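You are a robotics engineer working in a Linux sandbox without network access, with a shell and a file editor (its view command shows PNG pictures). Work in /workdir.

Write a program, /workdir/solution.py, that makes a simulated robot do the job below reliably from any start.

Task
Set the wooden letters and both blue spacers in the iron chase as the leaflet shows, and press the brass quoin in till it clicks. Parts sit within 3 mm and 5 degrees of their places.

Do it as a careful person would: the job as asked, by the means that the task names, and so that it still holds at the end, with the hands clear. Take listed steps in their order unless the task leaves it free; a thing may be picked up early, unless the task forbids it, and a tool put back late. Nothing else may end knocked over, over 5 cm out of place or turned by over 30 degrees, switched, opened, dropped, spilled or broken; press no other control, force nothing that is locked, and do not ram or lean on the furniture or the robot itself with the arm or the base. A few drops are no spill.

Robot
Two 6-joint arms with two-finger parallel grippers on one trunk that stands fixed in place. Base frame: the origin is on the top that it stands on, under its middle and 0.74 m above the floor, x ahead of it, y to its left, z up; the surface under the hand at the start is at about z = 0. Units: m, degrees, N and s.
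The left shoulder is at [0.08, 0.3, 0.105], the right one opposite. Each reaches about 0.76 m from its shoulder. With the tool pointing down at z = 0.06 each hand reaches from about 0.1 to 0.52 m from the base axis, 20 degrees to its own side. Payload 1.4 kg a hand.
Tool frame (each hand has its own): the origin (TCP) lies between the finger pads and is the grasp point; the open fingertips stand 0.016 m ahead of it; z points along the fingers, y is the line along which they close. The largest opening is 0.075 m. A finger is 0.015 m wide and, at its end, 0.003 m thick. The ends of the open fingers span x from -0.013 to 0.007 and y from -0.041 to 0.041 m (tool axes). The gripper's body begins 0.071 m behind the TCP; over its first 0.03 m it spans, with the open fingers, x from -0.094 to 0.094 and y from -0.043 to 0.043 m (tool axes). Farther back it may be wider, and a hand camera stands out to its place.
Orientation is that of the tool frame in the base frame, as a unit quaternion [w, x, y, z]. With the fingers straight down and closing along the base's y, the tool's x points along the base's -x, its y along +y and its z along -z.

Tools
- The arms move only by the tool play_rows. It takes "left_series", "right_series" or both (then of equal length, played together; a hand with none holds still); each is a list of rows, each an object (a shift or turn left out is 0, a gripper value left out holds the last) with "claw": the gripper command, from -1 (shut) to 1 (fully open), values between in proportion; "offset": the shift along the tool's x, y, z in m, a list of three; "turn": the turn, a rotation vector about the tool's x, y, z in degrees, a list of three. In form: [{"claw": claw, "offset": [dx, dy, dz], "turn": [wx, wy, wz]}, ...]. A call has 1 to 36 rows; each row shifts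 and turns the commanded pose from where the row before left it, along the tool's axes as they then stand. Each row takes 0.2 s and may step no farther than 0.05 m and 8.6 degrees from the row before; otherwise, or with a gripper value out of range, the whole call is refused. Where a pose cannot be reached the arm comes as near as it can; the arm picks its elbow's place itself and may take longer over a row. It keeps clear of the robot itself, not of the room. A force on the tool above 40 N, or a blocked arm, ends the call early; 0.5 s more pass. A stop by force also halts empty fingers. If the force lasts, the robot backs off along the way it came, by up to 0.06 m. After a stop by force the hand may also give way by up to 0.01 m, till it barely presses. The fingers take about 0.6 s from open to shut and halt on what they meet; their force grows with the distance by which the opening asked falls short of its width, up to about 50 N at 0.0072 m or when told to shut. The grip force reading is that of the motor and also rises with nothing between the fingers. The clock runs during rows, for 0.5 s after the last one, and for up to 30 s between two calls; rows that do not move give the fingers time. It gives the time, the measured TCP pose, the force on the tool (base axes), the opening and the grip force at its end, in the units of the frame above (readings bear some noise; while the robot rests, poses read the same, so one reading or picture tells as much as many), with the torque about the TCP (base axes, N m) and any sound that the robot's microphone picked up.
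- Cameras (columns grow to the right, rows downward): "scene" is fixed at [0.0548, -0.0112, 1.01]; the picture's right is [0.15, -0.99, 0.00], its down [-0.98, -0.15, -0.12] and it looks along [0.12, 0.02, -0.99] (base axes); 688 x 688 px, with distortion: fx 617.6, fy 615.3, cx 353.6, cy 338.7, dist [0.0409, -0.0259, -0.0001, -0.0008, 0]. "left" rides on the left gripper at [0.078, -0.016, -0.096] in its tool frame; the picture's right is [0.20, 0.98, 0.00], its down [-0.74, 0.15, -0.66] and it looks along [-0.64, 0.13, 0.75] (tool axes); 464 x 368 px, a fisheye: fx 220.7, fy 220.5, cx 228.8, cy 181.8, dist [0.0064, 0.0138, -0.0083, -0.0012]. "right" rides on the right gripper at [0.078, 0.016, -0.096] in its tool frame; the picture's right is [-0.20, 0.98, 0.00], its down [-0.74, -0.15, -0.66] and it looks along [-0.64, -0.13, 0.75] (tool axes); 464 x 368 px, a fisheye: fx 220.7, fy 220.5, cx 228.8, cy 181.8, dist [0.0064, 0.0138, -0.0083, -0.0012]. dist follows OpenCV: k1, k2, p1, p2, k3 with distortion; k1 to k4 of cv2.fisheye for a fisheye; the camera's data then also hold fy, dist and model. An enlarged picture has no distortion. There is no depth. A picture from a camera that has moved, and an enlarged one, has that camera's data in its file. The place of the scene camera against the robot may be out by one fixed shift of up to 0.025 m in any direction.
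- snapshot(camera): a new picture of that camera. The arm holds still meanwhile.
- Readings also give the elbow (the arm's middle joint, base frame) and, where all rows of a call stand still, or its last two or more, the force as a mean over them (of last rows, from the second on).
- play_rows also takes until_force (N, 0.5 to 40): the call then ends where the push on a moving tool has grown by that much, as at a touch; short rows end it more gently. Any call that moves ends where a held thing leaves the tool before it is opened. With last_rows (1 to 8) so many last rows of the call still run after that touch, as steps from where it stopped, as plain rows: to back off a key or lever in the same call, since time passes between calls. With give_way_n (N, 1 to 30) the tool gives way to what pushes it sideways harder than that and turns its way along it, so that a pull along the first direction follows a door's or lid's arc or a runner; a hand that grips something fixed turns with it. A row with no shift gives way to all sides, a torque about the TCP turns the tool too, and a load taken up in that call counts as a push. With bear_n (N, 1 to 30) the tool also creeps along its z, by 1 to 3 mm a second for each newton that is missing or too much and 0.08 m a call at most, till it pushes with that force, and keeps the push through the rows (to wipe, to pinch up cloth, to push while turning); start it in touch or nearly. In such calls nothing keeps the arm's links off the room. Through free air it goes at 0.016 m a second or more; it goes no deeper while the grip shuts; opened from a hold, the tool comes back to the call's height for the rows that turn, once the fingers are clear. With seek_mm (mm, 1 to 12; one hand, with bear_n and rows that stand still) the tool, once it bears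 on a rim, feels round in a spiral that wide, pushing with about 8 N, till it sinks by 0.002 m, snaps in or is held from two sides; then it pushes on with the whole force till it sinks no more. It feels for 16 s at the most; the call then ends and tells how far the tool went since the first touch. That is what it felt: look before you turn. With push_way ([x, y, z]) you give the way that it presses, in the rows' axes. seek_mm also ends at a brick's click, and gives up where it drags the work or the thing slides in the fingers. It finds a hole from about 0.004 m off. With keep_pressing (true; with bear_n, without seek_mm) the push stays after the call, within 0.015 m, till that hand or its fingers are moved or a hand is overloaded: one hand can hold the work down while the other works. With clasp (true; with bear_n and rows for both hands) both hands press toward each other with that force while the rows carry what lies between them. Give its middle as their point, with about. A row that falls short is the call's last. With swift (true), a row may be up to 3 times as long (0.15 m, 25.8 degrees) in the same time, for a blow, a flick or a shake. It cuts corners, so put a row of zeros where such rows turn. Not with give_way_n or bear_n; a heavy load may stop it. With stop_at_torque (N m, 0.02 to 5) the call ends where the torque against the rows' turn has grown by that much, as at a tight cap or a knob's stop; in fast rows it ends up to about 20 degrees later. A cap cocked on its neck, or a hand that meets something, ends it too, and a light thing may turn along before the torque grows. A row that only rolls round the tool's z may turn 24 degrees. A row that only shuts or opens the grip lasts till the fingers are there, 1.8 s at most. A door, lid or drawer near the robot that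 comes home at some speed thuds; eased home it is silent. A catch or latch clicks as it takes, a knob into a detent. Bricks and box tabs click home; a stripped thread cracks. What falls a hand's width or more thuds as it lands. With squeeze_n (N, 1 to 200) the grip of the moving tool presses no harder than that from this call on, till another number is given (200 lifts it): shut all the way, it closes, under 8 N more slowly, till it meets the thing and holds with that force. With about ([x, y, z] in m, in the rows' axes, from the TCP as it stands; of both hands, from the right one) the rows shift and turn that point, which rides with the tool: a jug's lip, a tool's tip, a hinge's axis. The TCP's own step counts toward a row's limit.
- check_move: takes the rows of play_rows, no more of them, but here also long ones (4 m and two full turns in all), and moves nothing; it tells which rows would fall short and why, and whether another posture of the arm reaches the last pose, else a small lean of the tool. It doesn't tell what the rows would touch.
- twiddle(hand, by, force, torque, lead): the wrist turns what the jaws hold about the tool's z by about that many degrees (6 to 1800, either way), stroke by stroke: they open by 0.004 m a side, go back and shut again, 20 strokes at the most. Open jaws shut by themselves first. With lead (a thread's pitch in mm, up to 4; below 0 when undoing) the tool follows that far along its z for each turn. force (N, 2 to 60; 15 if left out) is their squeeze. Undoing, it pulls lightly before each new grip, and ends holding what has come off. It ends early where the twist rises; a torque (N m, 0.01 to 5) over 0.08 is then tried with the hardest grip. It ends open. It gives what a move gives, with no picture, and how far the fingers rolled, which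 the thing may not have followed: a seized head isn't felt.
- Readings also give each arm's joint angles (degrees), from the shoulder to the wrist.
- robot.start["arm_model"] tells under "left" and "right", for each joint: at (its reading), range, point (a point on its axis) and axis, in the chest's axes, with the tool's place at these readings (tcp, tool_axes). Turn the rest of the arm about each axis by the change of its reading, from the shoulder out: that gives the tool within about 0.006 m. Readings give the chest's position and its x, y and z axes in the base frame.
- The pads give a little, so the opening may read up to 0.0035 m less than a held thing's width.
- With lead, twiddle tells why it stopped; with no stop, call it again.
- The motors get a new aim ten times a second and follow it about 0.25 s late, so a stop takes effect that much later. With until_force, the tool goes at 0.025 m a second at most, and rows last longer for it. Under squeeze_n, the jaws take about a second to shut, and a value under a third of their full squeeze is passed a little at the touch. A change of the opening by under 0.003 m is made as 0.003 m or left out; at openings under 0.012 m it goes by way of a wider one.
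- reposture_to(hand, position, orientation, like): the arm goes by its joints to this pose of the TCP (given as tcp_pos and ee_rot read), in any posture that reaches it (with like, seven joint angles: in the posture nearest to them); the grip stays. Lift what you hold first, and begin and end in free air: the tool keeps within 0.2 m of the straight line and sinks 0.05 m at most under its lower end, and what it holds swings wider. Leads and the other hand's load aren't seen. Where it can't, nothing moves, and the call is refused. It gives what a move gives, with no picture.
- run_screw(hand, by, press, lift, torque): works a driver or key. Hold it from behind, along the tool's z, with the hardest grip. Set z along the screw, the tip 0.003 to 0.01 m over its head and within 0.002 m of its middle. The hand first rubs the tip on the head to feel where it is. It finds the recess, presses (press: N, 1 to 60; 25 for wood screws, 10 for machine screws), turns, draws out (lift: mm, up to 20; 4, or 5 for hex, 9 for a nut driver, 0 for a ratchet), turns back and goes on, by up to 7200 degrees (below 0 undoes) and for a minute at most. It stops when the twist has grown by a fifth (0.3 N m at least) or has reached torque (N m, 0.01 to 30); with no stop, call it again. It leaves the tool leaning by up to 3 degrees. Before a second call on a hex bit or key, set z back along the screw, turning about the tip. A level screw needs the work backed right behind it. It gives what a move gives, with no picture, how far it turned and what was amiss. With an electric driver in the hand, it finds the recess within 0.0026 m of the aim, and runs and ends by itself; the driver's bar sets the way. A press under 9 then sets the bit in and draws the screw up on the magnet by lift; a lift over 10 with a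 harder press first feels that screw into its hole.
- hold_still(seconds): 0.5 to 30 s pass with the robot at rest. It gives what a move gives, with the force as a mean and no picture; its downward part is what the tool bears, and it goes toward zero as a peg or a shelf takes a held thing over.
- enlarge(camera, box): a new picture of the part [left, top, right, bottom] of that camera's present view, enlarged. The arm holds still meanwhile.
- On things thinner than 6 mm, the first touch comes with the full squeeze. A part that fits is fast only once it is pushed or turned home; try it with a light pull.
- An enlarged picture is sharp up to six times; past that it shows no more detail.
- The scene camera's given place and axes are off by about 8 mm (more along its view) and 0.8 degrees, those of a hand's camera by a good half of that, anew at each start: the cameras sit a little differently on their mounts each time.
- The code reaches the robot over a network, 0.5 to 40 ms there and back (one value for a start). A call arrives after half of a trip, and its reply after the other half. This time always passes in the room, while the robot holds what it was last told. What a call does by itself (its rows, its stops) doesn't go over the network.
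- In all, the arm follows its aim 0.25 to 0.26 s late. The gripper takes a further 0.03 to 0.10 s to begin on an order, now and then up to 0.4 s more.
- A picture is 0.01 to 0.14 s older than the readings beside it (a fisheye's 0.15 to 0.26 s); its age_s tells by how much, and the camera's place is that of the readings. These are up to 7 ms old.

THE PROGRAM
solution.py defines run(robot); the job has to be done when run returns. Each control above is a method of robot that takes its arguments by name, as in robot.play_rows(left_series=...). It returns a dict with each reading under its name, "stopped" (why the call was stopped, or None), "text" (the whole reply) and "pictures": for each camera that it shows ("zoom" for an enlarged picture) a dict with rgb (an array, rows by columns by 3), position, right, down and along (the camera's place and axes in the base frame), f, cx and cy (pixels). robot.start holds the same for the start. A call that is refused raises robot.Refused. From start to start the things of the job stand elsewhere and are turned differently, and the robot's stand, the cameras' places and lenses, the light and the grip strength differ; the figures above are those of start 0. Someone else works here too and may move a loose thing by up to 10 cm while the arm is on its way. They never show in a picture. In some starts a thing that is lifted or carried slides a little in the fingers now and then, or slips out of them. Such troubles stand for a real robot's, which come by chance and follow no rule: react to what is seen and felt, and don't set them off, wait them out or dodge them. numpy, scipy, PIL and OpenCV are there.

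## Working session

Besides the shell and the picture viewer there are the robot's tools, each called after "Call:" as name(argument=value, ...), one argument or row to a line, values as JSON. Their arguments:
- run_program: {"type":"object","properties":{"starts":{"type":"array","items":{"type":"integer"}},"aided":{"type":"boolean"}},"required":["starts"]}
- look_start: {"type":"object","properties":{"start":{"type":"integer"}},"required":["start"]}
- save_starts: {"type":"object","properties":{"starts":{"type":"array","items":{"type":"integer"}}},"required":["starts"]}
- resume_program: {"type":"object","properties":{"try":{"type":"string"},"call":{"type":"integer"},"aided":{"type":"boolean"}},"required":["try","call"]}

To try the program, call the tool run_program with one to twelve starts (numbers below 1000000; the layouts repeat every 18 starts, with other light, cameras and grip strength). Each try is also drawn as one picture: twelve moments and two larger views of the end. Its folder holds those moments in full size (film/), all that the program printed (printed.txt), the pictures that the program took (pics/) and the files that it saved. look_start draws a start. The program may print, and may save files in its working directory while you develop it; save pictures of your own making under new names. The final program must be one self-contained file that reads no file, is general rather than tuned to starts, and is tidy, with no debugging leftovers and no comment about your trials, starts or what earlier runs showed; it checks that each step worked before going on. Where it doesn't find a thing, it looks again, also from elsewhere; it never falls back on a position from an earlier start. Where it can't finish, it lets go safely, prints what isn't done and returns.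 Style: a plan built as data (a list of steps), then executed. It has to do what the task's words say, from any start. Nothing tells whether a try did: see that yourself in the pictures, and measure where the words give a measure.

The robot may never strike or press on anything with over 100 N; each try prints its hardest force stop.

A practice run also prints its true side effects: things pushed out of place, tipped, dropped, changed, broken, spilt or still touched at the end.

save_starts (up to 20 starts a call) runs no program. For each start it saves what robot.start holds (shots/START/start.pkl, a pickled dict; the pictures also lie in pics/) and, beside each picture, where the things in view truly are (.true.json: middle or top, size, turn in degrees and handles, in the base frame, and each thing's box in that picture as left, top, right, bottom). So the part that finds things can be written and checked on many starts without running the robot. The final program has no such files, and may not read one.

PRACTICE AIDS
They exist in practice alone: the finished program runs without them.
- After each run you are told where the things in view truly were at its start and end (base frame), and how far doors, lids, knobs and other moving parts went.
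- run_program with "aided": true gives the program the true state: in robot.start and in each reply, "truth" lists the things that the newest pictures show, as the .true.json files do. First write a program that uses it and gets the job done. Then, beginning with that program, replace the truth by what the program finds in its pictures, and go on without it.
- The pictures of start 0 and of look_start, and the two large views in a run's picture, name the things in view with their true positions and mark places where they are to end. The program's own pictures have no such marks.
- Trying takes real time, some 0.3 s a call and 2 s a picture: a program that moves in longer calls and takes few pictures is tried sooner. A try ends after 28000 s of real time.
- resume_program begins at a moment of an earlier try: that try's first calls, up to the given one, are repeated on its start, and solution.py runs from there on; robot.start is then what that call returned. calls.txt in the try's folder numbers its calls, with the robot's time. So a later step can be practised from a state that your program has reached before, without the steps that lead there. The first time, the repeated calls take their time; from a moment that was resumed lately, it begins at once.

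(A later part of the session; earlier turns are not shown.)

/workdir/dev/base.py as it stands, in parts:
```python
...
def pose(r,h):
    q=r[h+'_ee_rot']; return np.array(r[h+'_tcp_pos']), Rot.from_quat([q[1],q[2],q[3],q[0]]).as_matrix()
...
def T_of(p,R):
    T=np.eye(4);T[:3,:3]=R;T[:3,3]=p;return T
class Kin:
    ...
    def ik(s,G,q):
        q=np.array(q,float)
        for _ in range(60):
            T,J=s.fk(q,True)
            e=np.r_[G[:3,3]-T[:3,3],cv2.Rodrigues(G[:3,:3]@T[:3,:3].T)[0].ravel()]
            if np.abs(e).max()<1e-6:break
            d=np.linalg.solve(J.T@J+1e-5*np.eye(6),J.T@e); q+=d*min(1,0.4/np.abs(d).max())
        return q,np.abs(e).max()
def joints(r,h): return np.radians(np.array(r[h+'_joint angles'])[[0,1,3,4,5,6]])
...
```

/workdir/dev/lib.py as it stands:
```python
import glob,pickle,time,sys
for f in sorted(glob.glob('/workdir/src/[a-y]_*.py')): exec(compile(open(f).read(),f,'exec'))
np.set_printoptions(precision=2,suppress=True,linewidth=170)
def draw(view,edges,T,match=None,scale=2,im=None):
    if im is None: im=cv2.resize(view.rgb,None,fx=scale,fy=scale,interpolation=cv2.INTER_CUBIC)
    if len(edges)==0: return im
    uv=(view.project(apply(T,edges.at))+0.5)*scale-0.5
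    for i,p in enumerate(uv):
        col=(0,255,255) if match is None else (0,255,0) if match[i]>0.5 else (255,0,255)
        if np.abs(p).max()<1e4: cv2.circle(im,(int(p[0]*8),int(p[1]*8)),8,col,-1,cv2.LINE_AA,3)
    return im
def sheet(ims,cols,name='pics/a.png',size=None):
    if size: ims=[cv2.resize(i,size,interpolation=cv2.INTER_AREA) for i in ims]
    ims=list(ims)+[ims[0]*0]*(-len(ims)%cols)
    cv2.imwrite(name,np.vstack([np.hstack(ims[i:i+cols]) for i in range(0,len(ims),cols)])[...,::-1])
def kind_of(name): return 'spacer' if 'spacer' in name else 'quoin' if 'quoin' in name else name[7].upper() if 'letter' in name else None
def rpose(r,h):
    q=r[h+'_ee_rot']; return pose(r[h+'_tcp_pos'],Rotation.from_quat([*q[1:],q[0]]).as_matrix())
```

```bash
cd /workdir && cat dev/bundle.py && python3 - <<'E'
exec(open('dev/lib.py').read())
log=pickle.load(open('runs/009_start6/log.pkl','rb'))
s=log[0][1]
for k,v in s.items():
    if k not in('pictures','text','truth'): print(k,v)
print(s['text'][:3000])
print([t if isinstance(t,str) else t[0] for t,r in log][:60])
r=[r for t,r in log if t=='move'][5]
print(r['text'])
print(s['truth'][:3])
E
```

```text
exec(open('dev/lib.py').read())
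data=[d for d in pickle.load(open('dev/data.pkl','rb')) if d[1]!='snap']
D=dict(a=121,b=30.3,ca=110.4,cb=19.6,rim=15,lx=22,ly=12,lz=5.5,bx=12,br=4.5,bz=8.5,len=36,body=20,top=23,sx=0.85,sy=15,qh=20,sh=20,slen=36,qlen=36,**{'w'+k:v for k,v in WIDTHS.items()})
names=list(D);d0=np.array([D[k] for k in names],float);d=d0.copy()
import inspect
def shapes(d):
    p=dict(zip(names,d*MM));p0=dict(zip(names,d0*MM));out={}
    def box(lo,hi,lo0,hi0,look,pitch=2*MM):
        e=BOX.setdefault((lo0,hi0,look),None) or box_edges(lo0,hi0,look,pitch);BOX[(lo0,hi0,look)]=e
        r=e.rows.copy();r[:,:3]=(r[:,:3]-lo0)/np.subtract(hi0,lo0)*np.subtract(hi,lo)+lo;return Edges(r)
    for k in WIDTHS:
        f=lambda p:((-p['w'+k]/2,-p[{'spacer':'slen','quoin':'qlen'}.get(k,'len')]/2,0),(p['w'+k]/2,p[{'spacer':'slen','quoin':'qlen'}.get(k,'len')]/2,p[{'spacer':'sh','quoin':'qh'}.get(k,'body')]))
        e=SHAPES[k].edges;g=e[(e.face_a==e.face_b).all(1)].rows.copy()
        if k=='quoin':g[:,0]*=p['sx']/0.75e-3;g[:,1]*=p['sy']/14e-3;g[:,2]=p['qh']
        else:g[:,2]=p['top']
        out[k]=Shape(joined([box(*f(p),*f(p0),(int(e.cue[0]),e.contrast[0])),Edges(g)]),[box_solid(*f(p))])
    f=lambda p:((-p['a'],-p['b'],0),(p['a'],p['b'],p['rim']));g=lambda p:((p['a']-0.005,-p['ly'],0),(p['a']+p['lx'],p['ly'],p['lz']))
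    top=lambda e:e[(e.face_a[:,2]+e.face_b[:,2])>0.5];paint=lambda e,look:Edges(np.c_[e.rows[:,:6],np.tile([0,0,1,0,0,1],(len(e),1)),e.out*[1,1,0],np.tile(look,(len(e),1))]);e=top(box(*f(p),*f(p0),(0,-0.4),3*MM));h=lambda p:((-p['ca'],-p['cb'],0),(p['ca'],p['cb'],p['rim']));sets=[e,paint(e,(2,-0.12)),paint(top(box(*h(p),*h(p0),(0,-0.4),3*MM)),(0,-0.15))];sol=[box_solid(*f(p))];c=np.linspace(0,2*np.pi,12,endpoint=False)
    for T in np.eye(4),flat(0,0,np.pi):
        sets+=[top(box(*g(p),*g(p0),(0,-0.4))).moved(T),painted_edges(np.c_[np.cos(c),np.sin(c)]*p['br']+[p['a']+p['bx'],0],p['bz'],(0,0.4),1).moved(T)];sol.append(solid_moved(box_solid(*g(p)),T))
    out['chase']=Shape(joined(sets),sol);return out
BOX={}
views=[View(x[2]) for x in data];cams=[x[3].copy() for x in data]
worlds={x[0]:[[k,T.copy()] for k,T in x[4]] for x in data}
for r in worlds:worlds[r][-1][1]=flat(0.2762 if r[-1]=='0' else 0.2765,0.0302,-90*DEG)
runs=list(worlds);nd=len(d);no=11*3
N=nd+len(runs)*no+6*len(data)
for it,reach in enumerate([6,5,4,3,3,2,2,1.5,1.5,1.5,1.5,1.5,1.5,1.5]):
    S=shapes(d);dS=[shapes(d+np.eye(nd)[i]*0.01) for i in range(nd)];dat={k:np.stack([(s[k].edges.at-S[k].edges.at)/0.01 for s in dS],2) for k in S}
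    H=np.zeros((N,N));g=np.zeros(N);qual={}
    for n,(x,v) in enumerate(zip(data,views)):
        W=worlds[x[0]];C=cams[n];solids=[solid_moved(s,T) for k,T in W for s in S[k].solids]
        if x[5]:
            tool=C@inv(v.given)@rpose(x[5],x[5]['hand']);solids+=[solid_moved(s,tool,6*MM) for s in finger_solids(0.075)]
        for j,(k,T) in enumerate(W):
            if x[5] and (norm(T[:3,3]-C[:3,3])>0.3 or (k=='E' and '0'==x[0][-1]) or (k=='A' and '3'==x[0][-1])):continue
            m=in_sight(v,S[k].edges.moved(T),C,solids);e=S[k].edges[m]
            if len(e)<10:continue
            uv,nm,w,ch=linearised(v,e,lambda y:inv(C@nudge(y[:6]))@T@flat(*y[6:9])@pose(y[9:]),np.zeros(12))
            ac=np.einsum('nu,nuk->nk',nm,ch);J=np.c_[np.einsum('nc,ncd->nd',ac[:,9:],dat[k][m]),ac[:,6:9],ac[:,:6]]
            off=np.arange(-4*reach-4,4*reach+4.5)/4;pr=sample(v.cues,uv[:,None]+nm[:,None]*off[:,None])[np.arange(len(e)),:,e.cue]
            st=(pr[:,:-8]-pr[:,8:])*1.5/e.contrast[:,None];off=off[4:-4];st=cv2.GaussianBlur(st,(5,1),1);kk=st.argmax(1);r=off[kk];top=st.max(1)
            ok=(top>0.5)&(kk>0)&(kk<len(off)-1);w=w*ok/(1+(r/(0.5*reach))**2)**2;[qual.setdefault((k,x[1],float(c)),[]).extend((ok&(np.abs(r)<1))[e.contrast==c]) for c in np.unique(e.contrast)]
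            o=nd+runs.index(x[0])*no+3*j
            cn=n if x[5] else min(i for i,y in enumerate(data) if y[0]==x[0])
            idx=np.r_[np.arange(nd),o+np.arange(3),nd+len(runs)*no+6*cn+np.arange(6)]
            H[np.ix_(idx,idx)]+=(J.T*w)@J;g[idx]+=(J.T*w)@r
    pr=np.r_[np.full(nd,1/2.**2),np.tile([1/0.003**2,1/0.003**2,1/0.05**2],22),np.concatenate([[1/0.01**2]*3+[1/0.05**2]*3 if x[5] else [1e14]*6 for x in data])]
    dx=np.linalg.solve(H+np.diag(pr),g);d+=dx[:nd]
    for ri,r in enumerate(runs):
        for j in range(11):worlds[r][j][1]=worlds[r][j][1]@flat(*dx[nd+ri*no+3*j:][:3])
    for n in range(len(data)):cams[n]=cams[n]@nudge(dx[nd+len(runs)*no+6*n:][:6])
    if it in(9,13):print({k:round(float(x),2) for k,x in zip(names,d)})
print({k:round(float(np.mean(v)),2) for k,v in qual.items()})
pickle.dump((worlds,[(x[0],x[2],C,x[5]) for x,C in zip(data,cams)]),open('dev/bundle.pkl','wb'))
for r in runs:T=worlds[r][-1][1];print(T[:3,3]*1000,yaw_of(T)/DEG)
stopped None
time_s 0.0
left_tcp_pos [0.3968, 0.2939, 0.1173]
left_ee_rot [-0.004, -0.003, 1.0, -0.005]
left_contact_force [0.3, 0.1, -1.9]
left_moment [-0.05, -0.04, -0.01]
left_width 0.075
left_grip_force 0.1
left_joint angles [0.6, 24.8, 0.0, 76.1, 79.5, 89.4, 0.9]
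left_elbow [0.1909, 0.2992, 0.345]
right_tcp_pos [0.3979, -0.2937, 0.1251]
right_ee_rot [-0.006, 0.003, 1.0, 0.005]
right_contact_force [0.5, 1.3, 0.0]
right_moment [0.0, 0.02, -0.04]
right_width 0.075
right_grip_force 0.0
right_joint angles [0.6, 25.4, 0.0, 73.5, 81.7, 89.3, 0.9]
right_elbow [0.1929, -0.299, 0.343]
chest position [0.0, -0.0, 0.1051]
chest axes [[1.0, 0.0, 0.0], [0.0, 1.0, 0.0], [0.0, 0.0, 1.0]]
arm_model {'left': {'at': [0.61, 24.76, 0.0, 76.13, 79.47, 89.38, 0.88], 'range': [[-148.0, 173.0], [-88.0, 118.0], [0.0, 0.0], [2.0, 175.0], [-88.0, 88.0], [2.0, 178.0], [-118.0, 118.0]], 'point': [[0.06, 0.3, -0.0409], [0.08, 0.2998, 0.0], [0.08, 0.2998, 0.0], [0.1906, 0.2986, 0.2398], [0.4425, 0.2959, 0.2524], [0.4815, 0.2955, 0.1782], [0.4418, 0.2956, 0.1431]], 'axis': [[0.0, 0.0, -1.0], [0.0106, 0.9999, 0.0], [0.0, 0.0, 0.0], [0.0106, 0.9999, 0.0], [0.0106, 0.9999, 0.0], [0.9999, -0.0106, -0.0062], [0.0064, 0.0107, 0.9999]], 'slides': [False, False, False, False, False, False, False], 'tcp': [0.3969, 0.294, 0.0124], 'tool_axes': [[-1.0, -0.0047, 0.0064], [-0.0048, 0.9999, -0.0107], [-0.0064, -0.0107, -0.9999]]}, 'right': {'at': [0.63, 25.42, 0.0, 73.51, 81.74, 89.34, 0.89], 'range': [[-148.0, 173.0], [-88.0, 118.0], [0.0, 0.0], [2.0, 175.0], [-88.0, 88.0], [2.0, 178.0], [-118.0, 118.0]], 'point': [[0.06, -0.3, -0.0409], [0.08, -0.2998, 0.0], [0.08, -0.2998, 0.0], [0.1933, -0.2985, 0.2385], [0.4446, -0.2957, 0.2597], [0.4833, -0.2953, 0.1853], [0.4434, -0.2954, 0.1505]], 'axis': [[0.0, 0.0, 1.0], [-0.0111, 0.9999, 0.0], [0.0, 0.0, 0.0], [-0.0111, 0.9999, 0.0], [-0.0111, 0.9999, 0.0], [-0.9999, -0.0111, 0.0116], [-0.0117, 0.0113, -0.9999]], 'slides': [False, False, False, False, False, False, False], 'tcp': [0.3978, -0.2937, 0.02], 'tool_axes': [[-0.9999, 0.0045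, 0.0117], [0.0046, 0.9999, 0.0113], [-0.0117, 0.0113, -0.9999]]}}
time_s: 0.0
left_tcp_pos: [0.3968, 0.2939, 0.1173]
left_ee_rot: [-0.004, -0.003, 1.0, -0.005]
left_contact_force: [0.3, 0.1, -1.9]
left_moment: [-0.05, -0.04, -0.01]
left_width: 0.075
left_grip_force: 0.1
left_joint angles: [0.6, 24.8, 0.0, 76.1, 79.5, 89.4, 0.9]
left_elbow: [0.1909, 0.2992, 0.345]
right_tcp_pos: [0.3979, -0.2937, 0.1251]
right_ee_rot: [-0.006, 0.003, 1.0, 0.005]
right_contact_force: [0.5, 1.3, 0.0]
right_moment: [0.0, 0.02, -0.04]
right_width: 0.075
right_grip_force: 0.0
right_joint angles: [0.6, 25.4, 0.0, 73.5, 81.7, 89.3, 0.9]
right_elbow: [0.1929, -0.299, 0.343]
chest position: [0.0, -0.0, 0.1051]
chest axes: [[1.0, 0.0, 0.0], [0.0, 1.0, 0.0], [0.0, 0.0, 1.0]]
['start', 'move', 'move', 'scene', 'block', 'block', 'block', 'block', 'block', 'block', 'block', 'block', 'block', 'block', 'chase', 'move', 'own', 'own', 'own', 'move', 'snap', 'move', 'snap', 'move', 'snap', 'move', 'snap', 'move', 'snap', 'move', 'snap', 'move', 'snap', 'move', 'snap', 'move', 'snap', 'move', 'snap', 'move', 'snap', 'move', 'snap', 'move', 'snap', 'move', 'snap', 'move', 'snap', 'move', 'snap', 'move', 'snap', 'move', 'snap', 'move', 'snap', 'move', 'snap', 'move']
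time_s: 16.5
left_tcp_pos: [0.2419, 0.0336, 0.0892]
left_ee_rot: [0.009, 0.592, 0.806, -0.007]
left_contact_force: [-0.3, -0.3, 1.7]
left_mean force: [-0.33, 0.07, 1.02]
left_moment: [0.03, 0.03, -0.01]
left_width: 0.023
left_grip_force: 0.0
left_joint angles: [57.5, 19.6, 0.0, 89.5, 69.7, 89.7, -15.1]
left_elbow: [0.1181, 0.2079, 0.3541]
right_tcp_pos: [0.1927, -0.5844, 0.1568]
right_ee_rot: [0.067, 0.536, 0.84, -0.044]
right_contact_force: [0.1, -1.5, 0.0]
right_mean force: [0.68, -1.11, 0.5]
right_moment: [0.0, 0.06, -0.03]
right_width: 0.075
right_grip_force: 0.0
right_joint angles: [-64.9, 10.7, 0.0, 84.7, 75.3, 90.2, 0.1]
right_elbow: [0.089, -0.3629, 0.3639]
left joints allow a turn about the tool's z of: [100.0, -140.0]
chest position: [0.0, -0.0, 0.1051]
chest axes: [[1.0, 0.0, 0.0], [0.0, 1.0, 0.0], [0.0, 0.0, 1.0]]
[{'name': 'blue spacer', 'centre': [0.388, 0.019, 0.01], 'size': [0.022, 0.036, 0.02], 'yaw': 19.0, 'tilt': 0, 'foot_top_z': [0.0, 0.02]}, {'name': 'letter e block', 'centre': [0.233, -0.163, 0.012], 'size': [0.022, 0.036, 0.023], 'yaw': 48.0, 'tilt': 0, 'foot_top_z': [0.0, 0.023]}, {'name': 'letter l block', 'centre': [0.324, 0.196, 0.012], 'size': [0.02, 0.036, 0.023], 'yaw': -38.0, 'tilt': 0, 'foot_top_z': [0.0, 0.023]}]
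```

View /workdir/start0/pics/000_scene.png

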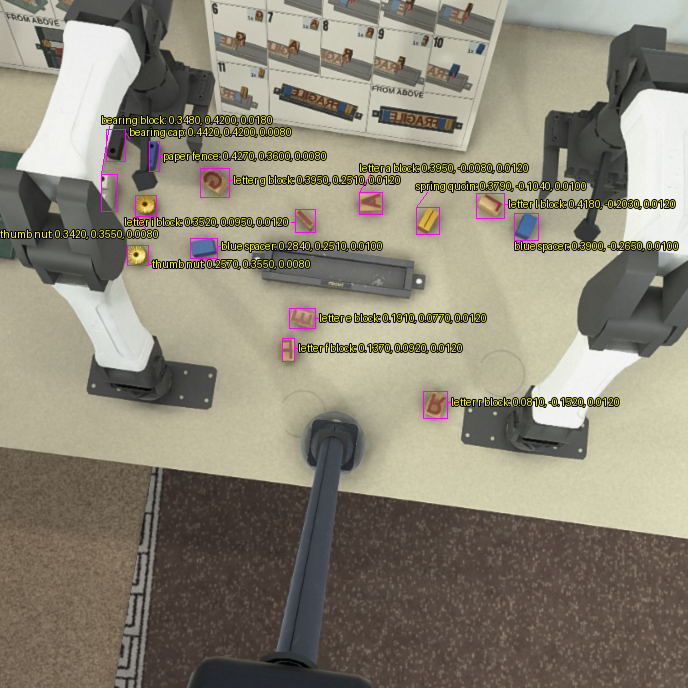

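```bash
cd /workdir && cat > dev/t4.py <<'E'
import sys; sys.path.insert(0,'dev')
from base import *
np.set_printoptions(precision=2,suppress=True,linewidth=170)
for run in ('009_start6','009_start13'):
    log=pickle.load(open(f'runs/{run}/log.pkl','rb'))
    K={h:Kin(log[0][1],h) for h in('left','right')}
    q0=None
    for t,r in log:
        if t=='step':
            h=r['hand'];q=joints(r,h);qc,e=K[h].ik(r['cmd'],q)
            p,R=pose(r,h); qq,_=K[h].ik(T_of(p,R),q)
            if q0 is None or h!=h0:q0=qc;h0=h;print(run,h)
            sg=np.array([1,1,-1,1,1,1])
            print(np.degrees(qc-q0)[0].round(2),np.degrees(q-q0)*sg,np.degrees(q-qc)*sg,(p-r['cmd'][:3,3])*1000,r[h+'_contact_force'])
    if run=='009_start6':continue
    break
E
python3 dev/t4.py | head -100; ls pics
```

```text
009_start6 left
0.0 [ 0.1  -1.02 -0.98 -0.26 -0.2   0.5 ] [ 0.1  -1.02 -0.98 -0.26 -0.2   0.5 ] [-2.8  1.6  1.8] [-2.5, 2.5, -1.4]
2.0 [1.7  0.88 0.82 1.54 1.5  1.4 ] [-0.3  -1.12 -1.18 -0.46 -0.5  -0.6 ] [-0.7   2.68  1.14] [-1.8, 3.6, -0.9]
4.0 [3.8  2.88 2.82 3.44 3.6  3.3 ] [-0.2  -1.12 -1.18 -0.56 -0.4  -0.7 ] [-1.02  2.04  1.35] [-2.6, 3.4, -1.0]
3.5 [3.6  2.88 2.82 3.34 3.5  3.3 ] [ 0.1  -0.62 -0.68 -0.16  0.   -0.2 ] [-1.45  1.43  0.96] [-1.6, 1.7, -1.6]
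3.0 [3.5  2.78 2.82 3.24 3.5  3.3 ] [ 0.5  -0.22 -0.18  0.24  0.5   0.3 ] [-2.27  0.41  0.56] [-0.7, 1.1, 0.3]
2.5 [3.   2.78 2.82 2.94 3.2  3.2 ] [0.5  0.28 0.32 0.44 0.7  0.7 ] [-1.78 -0.5   0.06] [0.7, -1.7, 0.6]
2.0 [2.3  2.78 2.62 2.24 2.7  2.8 ] [0.3  0.78 0.62 0.24 0.7  0.8 ] [ 0.3  -1.32 -1.86] [1.3, -2.2, 0.7]
1.75 [2.2  2.78 2.42 2.24 2.5  2.4 ] [0.45 1.03 0.67 0.49 0.75 0.65] [-0.3  -1.48 -2.62] [1.1, -2.3, 0.0]
1.5 [1.7  2.78 2.42 2.04 1.9  2.1 ] [0.2  1.28 0.92 0.54 0.4  0.6 ] [-0.   -1.24 -3.08] [2.1, -2.3, 0.5]
1.25 [1.7  2.78 2.32 2.04 1.9  2.1 ] [0.45 1.53 1.07 0.79 0.65 0.85] [-0.81 -1.7  -3.24] [2.3, -3.7, 0.4]
1.0 [1.5  2.38 1.72 1.54 1.7  1.6 ] [0.5  1.38 0.72 0.54 0.7  0.6 ] [-0.61 -1.46 -4.61] [1.7, -3.2, 0.2]
0.75 [1.3  2.28 1.72 1.44 1.4  1.6 ] [0.55 1.53 0.97 0.69 0.65 0.85] [-0.91 -1.82 -4.28] [1.5, -3.1, 0.2]
0.5 [0.9  1.88 1.42 1.14 1.1  1.2 ] [0.4  1.38 0.92 0.64 0.6  0.7 ] [-0.31 -1.78 -3.85] [1.5, -3.0, 0.1]
0.25 [0.6  1.68 1.02 0.74 0.9  0.7 ] [0.35 1.43 0.77 0.49 0.65 0.45] [ 0.2  -1.14 -4.42] [2.5, -3.9, 0.5]
0.0 [0.4  1.48 0.92 0.54 0.7  0.7 ] [0.4  1.48 0.92 0.54 0.7  0.7 ] [-0.1 -1.7 -4.6] [1.5, -3.0, 0.9]
-0.25 [0.1  1.28 0.72 0.34 0.4  0.6 ] [0.35 1.53 0.97 0.59 0.65 0.85] [ 0.1  -1.56 -4.28] [2.1, -4.0, 0.4]
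-0.5 [0.1  0.98 0.52 0.14 0.2  0.3 ] [0.6  1.48 1.02 0.64 0.7  0.8 ] [-0.49 -2.13 -3.36] [2.0, -3.5, 0.4]
-0.75 [-0.2   0.68  0.22 -0.06  0.    0.2 ] [0.55 1.43 0.97 0.69 0.75 0.95] [-0.38 -1.99 -3.74] [1.5, -3.2, 0.8]
-1.0 [-0.5   0.48 -0.08 -0.36 -0.3  -0.3 ] [0.5  1.48 0.92 0.64 0.7  0.7 ] [-0.38 -1.65 -3.93] [1.7, -3.9, 1.7]
-1.25 [-0.9   0.28 -0.18 -0.56 -0.7  -0.7 ] [0.35 1.53 1.07 0.69 0.55 0.55] [ 0.03 -1.92 -4.02] [1.8, -3.5, 1.4]
-1.5 [-1.    0.28 -0.28 -0.56 -0.8  -0.8 ] [0.5  1.78 1.22 0.94 0.7  0.7 ] [-0.56 -1.78 -4.41] [1.5, -2.8, 0.8]
-2.0 [-1.7  -0.32 -0.68 -1.16 -1.5  -1.4 ] [0.3  1.68 1.32 0.84 0.5  0.6 ] [ 0.17 -2.02 -3.8 ] [2.1, -4.3, 1.7]
-3.0 [-2.5  -1.62 -1.98 -2.36 -2.3  -2.4 ] [0.5  1.38 1.02 0.64 0.7  0.6 ] [-0.17 -1.79 -3.21] [0.5, -2.8, 0.8]
-1.0 [-1.5  -1.62 -1.88 -1.36 -1.7  -1.7 ] [-0.5  -0.62 -0.88 -0.36 -0.7  -0.7 ] [-0.68  2.45 -0.83] [-0.9, 2.4, -1.5]
-0.5 [-0.8  -1.32 -1.28 -0.76 -1.2  -1.1 ] [-0.3  -0.82 -0.78 -0.26 -0.7  -0.6 ] [-0.99  1.67  1.24] [-2.3, 3.8, -1.2]
0.0 [-0.3  -0.82 -0.68 -0.06 -0.6  -0.4 ] [-0.3  -0.82 -0.68 -0.06 -0.6  -0.4 ] [-1.1  2.4  1.6] [-2.1, 3.3, -0.4]
0.25 [-0.1  -0.62 -0.38  0.24 -0.5  -0.4 ] [-0.35 -0.87 -0.63 -0.01 -0.75 -0.65] [-1.    2.16  1.68] [-2.0, 2.9, -1.4]
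0.5 [-0.   -0.52 -0.38  0.14 -0.5  -0.3 ] [-0.5  -1.02 -0.88 -0.36 -1.   -0.8 ] [-0.71  2.02  1.55] [-1.9, 3.0, -0.8]
0.75 [ 0.4  -0.32 -0.28  0.24  0.2   0.2 ] [-0.35 -1.07 -1.03 -0.51 -0.55 -0.55] [-0.71  2.28  1.22] [-1.8, 3.0, -1.5]
1.0 [ 0.6  -0.02  0.02  0.44  0.4   0.3 ] [-0.4  -1.02 -0.98 -0.56 -0.6  -0.7 ] [-0.61  1.94  1.19] [-2.2, 2.4, -1.2]
1.5 [1.1  0.48 0.62 1.14 0.9  1.  ] [-0.4  -1.02 -0.88 -0.36 -0.6  -0.5 ] [-0.6   2.66  1.82] [-2.1, 2.8, -0.5]
2.0 [1.5  0.98 1.02 1.64 1.3  1.2 ] [-0.5  -1.02 -0.98 -0.36 -0.7  -0.8 ] [-0.7   2.98  1.34] [-1.5, 3.2, -0.6]
009_start6 right
0.0 [ 0.31 -1.12 -1.18 -0.77 -0.2  -0.7 ] [ 0.31 -1.12 -1.18 -0.77 -0.2  -0.7 ] [-2.4 -0.1  0.9] [-2.0, -1.7, -0.6]
2.0 [1.51 0.88 0.92 1.43 1.4  1.4 ] [-0.49 -1.12 -1.08 -0.57 -0.6  -0.6 ] [-0.4  -2.68  1.05] [-1.4, -3.5, -1.4]
4.0 [3.51 2.88 2.92 3.43 3.3  3.3 ] [-0.49 -1.12 -1.08 -0.57 -0.7  -0.7 ] [ 0.28 -2.35  1.55] [-1.2, -3.4, -0.6]
3.5 [3.41 2.88 2.92 3.43 3.3  3.3 ] [-0.09 -0.62 -0.58 -0.07 -0.2  -0.2 ] [-0.95 -1.53  1.36] [-1.2, -2.4, -0.7]
3.0 [3.21 2.78 2.92 3.23 3.3  3.2 ] [ 0.21 -0.22 -0.08  0.23  0.3   0.2 ] [-1.57 -0.72  0.87] [-0.7, -0.1, 1.2]
2.5 [2.81 2.78 2.82 3.03 3.   3.  ] [0.31 0.28 0.32 0.53 0.5  0.5 ] [-0.98  0.1   0.26] [0.4, 0.8, 0.3]
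2.0 [2.41 2.78 2.82 2.83 2.7  2.8 ] [0.41 0.78 0.82 0.83 0.7  0.8 ] [-0.8   0.72 -0.55] [0.4, 1.7, 0.9]
1.75 [2.21 2.78 2.82 2.53 2.2  2.3 ] [0.46 1.03 1.07 0.78 0.45 0.55] [-0.5   2.17 -1.11] [1.1, 1.8, 1.1]
1.5 [2.01 2.68 2.32 2.03 2.2  2.3 ] [0.51 1.18 0.82 0.53 0.7  0.8 ] [-0.3   1.73 -3.18] [1.5, 1.8, 0.5]
1.25 [1.51 2.68 2.12 1.83 1.7  2.  ] [0.26 1.43 0.87 0.58 0.45 0.75] [-0.11  1.49 -4.24] [1.5, 2.5, 0.4]
1.0 [1.51 2.48 1.82 1.43 1.6  1.6 ] [0.51 1.48 0.82 0.43 0.6  0.6 ] [-0.81  2.05 -4.81] [2.0, 3.3, 0.4]
0.75 [1.21 2.08 1.52 1.33 1.5  1.5 ] [0.46 1.33 0.77 0.58 0.75 0.75] [-0.51  1.41 -3.98] [2.6, 3.8, 1.2]
0.5 [1.01 1.98 1.42 1.03 1.3  1.4 ] [0.51 1.48 0.92 0.53 0.8  0.9 ] [-0.31  1.78 -4.25] [0.8, 3.3, 1.1]
0.25 [0.81 1.78 1.32 0.93 0.9  0.8 ] [0.56 1.53 1.07 0.68 0.65 0.55] [-0.7   2.14 -3.62] [2.2, 2.7, 1.2]
0.0 [0.51 1.38 0.92 0.63 0.8  0.7 ] [0.51 1.38 0.92 0.63 0.8  0.7 ] [-0.4  1.4 -4. ] [1.4, 3.4, 0.3]
-0.25 [0.41 1.18 0.62 0.23 0.7  0.7 ] [0.66 1.43 0.87 0.48 0.95 0.95] [-0.7   2.16 -4.28] [1.5, 4.2, 0.9]
-0.5 [-0.09  0.88  0.52  0.13  0.1   0.1 ] [0.41 1.38 1.02 0.63 0.6  0.6 ] [ 0.11  1.73 -3.56] [2.5, 3.6, 0.8]
-0.75 [-0.19  0.78  0.32 -0.17  0.    0.  ] [0.56 1.53 1.07 0.58 0.75 0.75] [-0.38  2.39 -3.94] [2.1, 3.3, 1.1]
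-1.0 [-0.49  0.28 -0.18 -0.47 -0.3  -0.4 ] [0.51 1.28 0.82 0.53 0.7  0.6 ] [-0.08  1.45 -3.63] [1.5, 2.6, 0.4]
-1.25 [-0.79  0.28 -0.28 -0.67 -0.5  -0.5 ] [0.46 1.53 0.97 0.58 0.75 0.75] [ 0.13  1.72 -3.92] [1.6, 2.3, 0.9]
-1.5 [-0.79  0.28 -0.28 -0.67 -0.5  -0.5 ] [0.71 1.78 1.22 0.83 1.   1.  ] [-0.56  2.19 -4.11] [1.8, 3.5, 0.9]
-2.0 [-1.49 -0.62 -1.08 -1.37 -1.2  -1.3 ] [0.51 1.38 0.92 0.63 0.8  0.7 ] [-0.33  1.92 -3.3 ] [1.6, 3.0, 0.9]
-3.0 [-2.59 -1.52 -2.08 -2.37 -2.2  -2.3 ] [0.41 1.48 0.92 0.63 0.8  0.7 ] [ 0.13  1.5  -4.01] [0.9, 2.8, 0.9]
-1.0 [-1.49 -1.42 -1.68 -1.17 -1.6  -1.9 ] [-0.49 -0.42 -0.68 -0.17 -0.6  -0.9 ] [-0.18 -2.45 -0.63] [-1.4, -2.5, -1.7]
-0.5 [-0.89 -1.42 -1.48 -0.97 -0.8  -1.  ] [-0.39 -0.92 -0.98 -0.47 -0.3  -0.5 ] [-0.09 -2.57  0.84] [-1.6, -2.6, -1.1]
0.0 [-0.29 -1.32 -1.38 -0.77 -0.5  -0.7 ] [-0.29 -1.32 -1.38 -0.77 -0.5  -0.7 ] [-0.8 -2.8  1.4] [-1.4, -2.9, -1.5]
0.25 [-0.29 -0.72 -0.58 -0.07 -0.5  -0.4 ] [-0.54 -0.97 -0.83 -0.32 -0.75 -0.65] [-0.   -2.86  1.58] [-2.3, -3.1, -1.8]
0.5 [ 0.01 -0.52 -0.38  0.03 -0.2  -0.2 ] [-0.49 -1.02 -0.88 -0.47 -0.7  -0.7 ] [-0.21 -2.12  1.35] [-1.2, -3.2, -0.6]
0.75 [ 0.41 -0.32 -0.38  0.13  0.1   0.  ] [-0.34 -1.07 -1.13 -0.62 -0.65 -0.75] [-0.61 -1.89  0.52] [-0.4, -3.1, -2.2]
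1.0 [ 0.41 -0.22 -0.28  0.33  0.4   0.4 ] [-0.59 -1.22 -1.28 -0.67 -0.6  -0.6 ] [-0.01 -2.95  1.09] [-2.3, -3.0, -1.4]
1.5 [1.11 0.58 0.72 1.23 0.9  0.9 ] [-0.39 -0.92 -0.78 -0.27 -0.6  -0.6 ] [-0.7  -2.27  1.42] [-1.4, -3.0, -0.9]
2.0 [1.61 1.08 1.12 1.63 1.3  1.6 ] [-0.39 -0.92 -0.88 -0.37 -0.7  -0.4 ] [-0.8  -1.78  1.45] [-1.3, -3.7, -1.7]
009_start13 left
0.0 [ 0.22 -1.01 -1.12 -0.51 -0.11  0.32] [ 0.22 -1.01 -1.12 -0.51 -0.11  0.32] [-3.   1.   1.4] [-2.0, 2.5, -0.2]
2.0 [1.72 0.69 0.68 1.39 1.49 1.62] [-0.28 -1.31 -1.32 -0.61 -0.51 -0.38] [-1.    2.98  1.44] [-0.9, 3.2, -1.4]
4.0 [3.92 2.79 2.68 3.29 3.59 3.82] [-0.08 -1.21 -1.32 -0.71 -0.41 -0.18] [-1.43  1.94  1.64] [-1.9, 3.4, -0.6]
3.5 [3.62 2.79 2.68 3.19 3.59 3.82] [ 0.12 -0.71 -0.82 -0.31  0.09  0.32] [-1.65  1.23  1.16] [-1.2, 2.1, -0.2]
3.0 [3.42 2.79 2.78 3.19 3.39 3.62] [ 0.42 -0.21 -0.22  0.19  0.39  0.62] [-2.17  0.52  0.86] [-2.1, 0.3, -0.2]
2.5 [3.02 2.79 2.78 3.09 2.99 3.12] [0.52 0.29 0.28 0.59 0.49 0.62] [-2.39  0.2   0.26] [0.3, -0.6, 0.2]
2.0 [2.52 2.69 2.38 2.19 2.59 2.62] [0.52 0.69 0.38 0.19 0.59 0.62] [-0.8  -1.32 -1.86] [0.3, -2.3, 1.1]
1.75 [2.12 2.69 2.38 2.29 2.09 2.22] [0.37 0.94 0.63 0.54 0.34 0.47] [-1.   -1.48 -2.12] [1.2, -1.2, 0.5]
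1.5 [1.92 2.69 2.38 2.19 1.99 2.02] [0.42 1.19 0.88 0.69 0.49 0.52] [-0.71 -1.83 -2.48] [1.7, -3.1, 1.1]
1.25 [1.72 2.69 2.18 1.79 1.59 1.82] [0.47 1.44 0.93 0.54 0.34 0.57] [-0.71 -2.19 -3.74] [1.8, -3.3, 0.4]
1.0 [1.52 2.69 2.18 1.79 1.59 1.62] [0.52 1.69 1.18 0.79 0.59 0.62] [-0.31 -1.85 -3.91] [1.5, -3.4, 0.4]
0.75 [1.22 2.39 1.88 1.59 1.29 1.42] [0.47 1.64 1.13 0.84 0.54 0.67] [-0.71 -1.62 -4.18] [2.4, -3.6, 0.7]
0.5 [0.92 2.09 1.48 1.09 0.89 1.12] [0.42 1.59 0.98 0.59 0.39 0.62] [-0.51 -1.78 -4.25] [2.0, -2.7, 0.9]
0.25 [0.72 1.49 0.98 0.79 0.89 0.92] [0.47 1.24 0.73 0.54 0.64 0.67] [-0.8  -1.64 -3.22] [1.4, -2.8, -0.2]
0.0 [0.52 1.29 0.78 0.49 0.49 0.72] [0.52 1.29 0.78 0.49 0.49 0.72] [-1.  -1.9 -3.6] [1.3, -3.0, 0.9]
-0.25 [0.02 1.19 0.68 0.39 0.09 0.32] [0.27 1.44 0.93 0.64 0.34 0.57] [ 0.2  -1.36 -3.58] [1.7, -3.1, 0.8]
-0.5 [0.02 1.19 0.68 0.39 0.09 0.32] [0.52 1.69 1.18 0.89 0.59 0.82] [-0.49 -1.83 -3.76] [2.3, -3.4, 0.4]
-0.75 [-0.28  0.69  0.28 -0.01 -0.31 -0.28] [0.47 1.44 1.03 0.74 0.44 0.47] [-0.68 -2.09 -3.44] [2.2, -2.6, 0.6]
-1.0 [-0.48  0.29 -0.22 -0.51 -0.31 -0.48] [0.52 1.29 0.78 0.49 0.69 0.52] [-0.37 -1.85 -3.53] [0.8, -2.5, 1.0]
-1.25 [-0.78  0.09 -0.42 -0.71 -0.71 -0.68] [0.47 1.34 0.83 0.54 0.54 0.57] [-0.57 -1.82 -3.62] [1.2, -3.0, 1.2]
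-1.5 [-1.18 -0.11 -0.62 -0.81 -1.21 -0.98] [0.32 1.39 0.88 0.69 0.29 0.52] [-0.45 -1.48 -3.61] [2.3, -3.3, 0.2]
-2.0 [-1.68 -0.51 -1.02 -1.31 -1.51 -1.38] [0.32 1.49 0.98 0.69 0.49 0.62] [-0.23 -1.42 -3.7 ] [1.9, -2.7, 0.4]
-3.0 [-2.48 -1.81 -2.42 -2.61 -2.31 -2.78] [0.52 1.19 0.58 0.39 0.69 0.22] [-0.37 -1.29 -3.71] [1.4, -3.0, 0.5]
-1.0 [-1.28 -1.81 -2.32 -1.71 -1.51 -1.48] [-0.28 -0.81 -1.32 -0.71 -0.51 -0.48] [-1.07  2.35 -1.23] [-1.2, 2.5, -1.4]
-0.5 [-0.98 -1.71 -1.82 -1.21 -1.01 -1.18] [-0.48 -1.21 -1.32 -0.71 -0.51 -0.68] [-0.49  3.37  0.84] [-2.5, 3.5, -1.6]
0.0 [-0.38 -0.81 -0.82 -0.31 -0.61 -0.68] [-0.38 -0.81 -0.82 -0.31 -0.61 -0.68] [-0.7  2.4  1. ] [-1.6, 3.2, -0.5]
0.25 [-0.08 -0.71 -0.72 -0.21 -0.11  0.02] [-0.33 -0.96 -0.97 -0.46 -0.36 -0.23] [-0.5   2.46  1.18] [-1.5, 3.0, -0.9]
0.5 [ 0.02 -0.71 -0.72 -0.21 -0.11  0.12] [-0.48 -1.21 -1.22 -0.71 -0.61 -0.38] [-0.21  2.62  1.35] [-1.3, 2.0, -0.6]
0.75 [ 0.42 -0.21 -0.22  0.29  0.29  0.52] [-0.33 -0.96 -0.97 -0.46 -0.46 -0.23] [-0.61  2.58  1.02] [-2.4, 2.8, -1.3]
1.0 [0.52 0.19 0.18 0.79 0.39 0.62] [-0.48 -0.81 -0.82 -0.21 -0.61 -0.38] [-0.61  2.65  0.89] [-1.6, 1.7, -1.3]
1.5 [1.02 0.39 0.28 0.89 0.79 1.02] [-0.48 -1.11 -1.22 -0.61 -0.71 -0.48] [-0.61  2.47  1.22] [-1.3, 3.9, -1.6]
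2.0 [1.62 0.79 0.78 1.49 1.49 1.62] [-0.38 -1.21 -1.22 -0.51 -0.51 -0.38] [-1.1   2.78  1.34] [-1.9, 3.8, -2.0]
009_start13 right
a.png
b.png
h_006_start0.png
h_006_start3.png
m0.png
m1.png
m2.png
```

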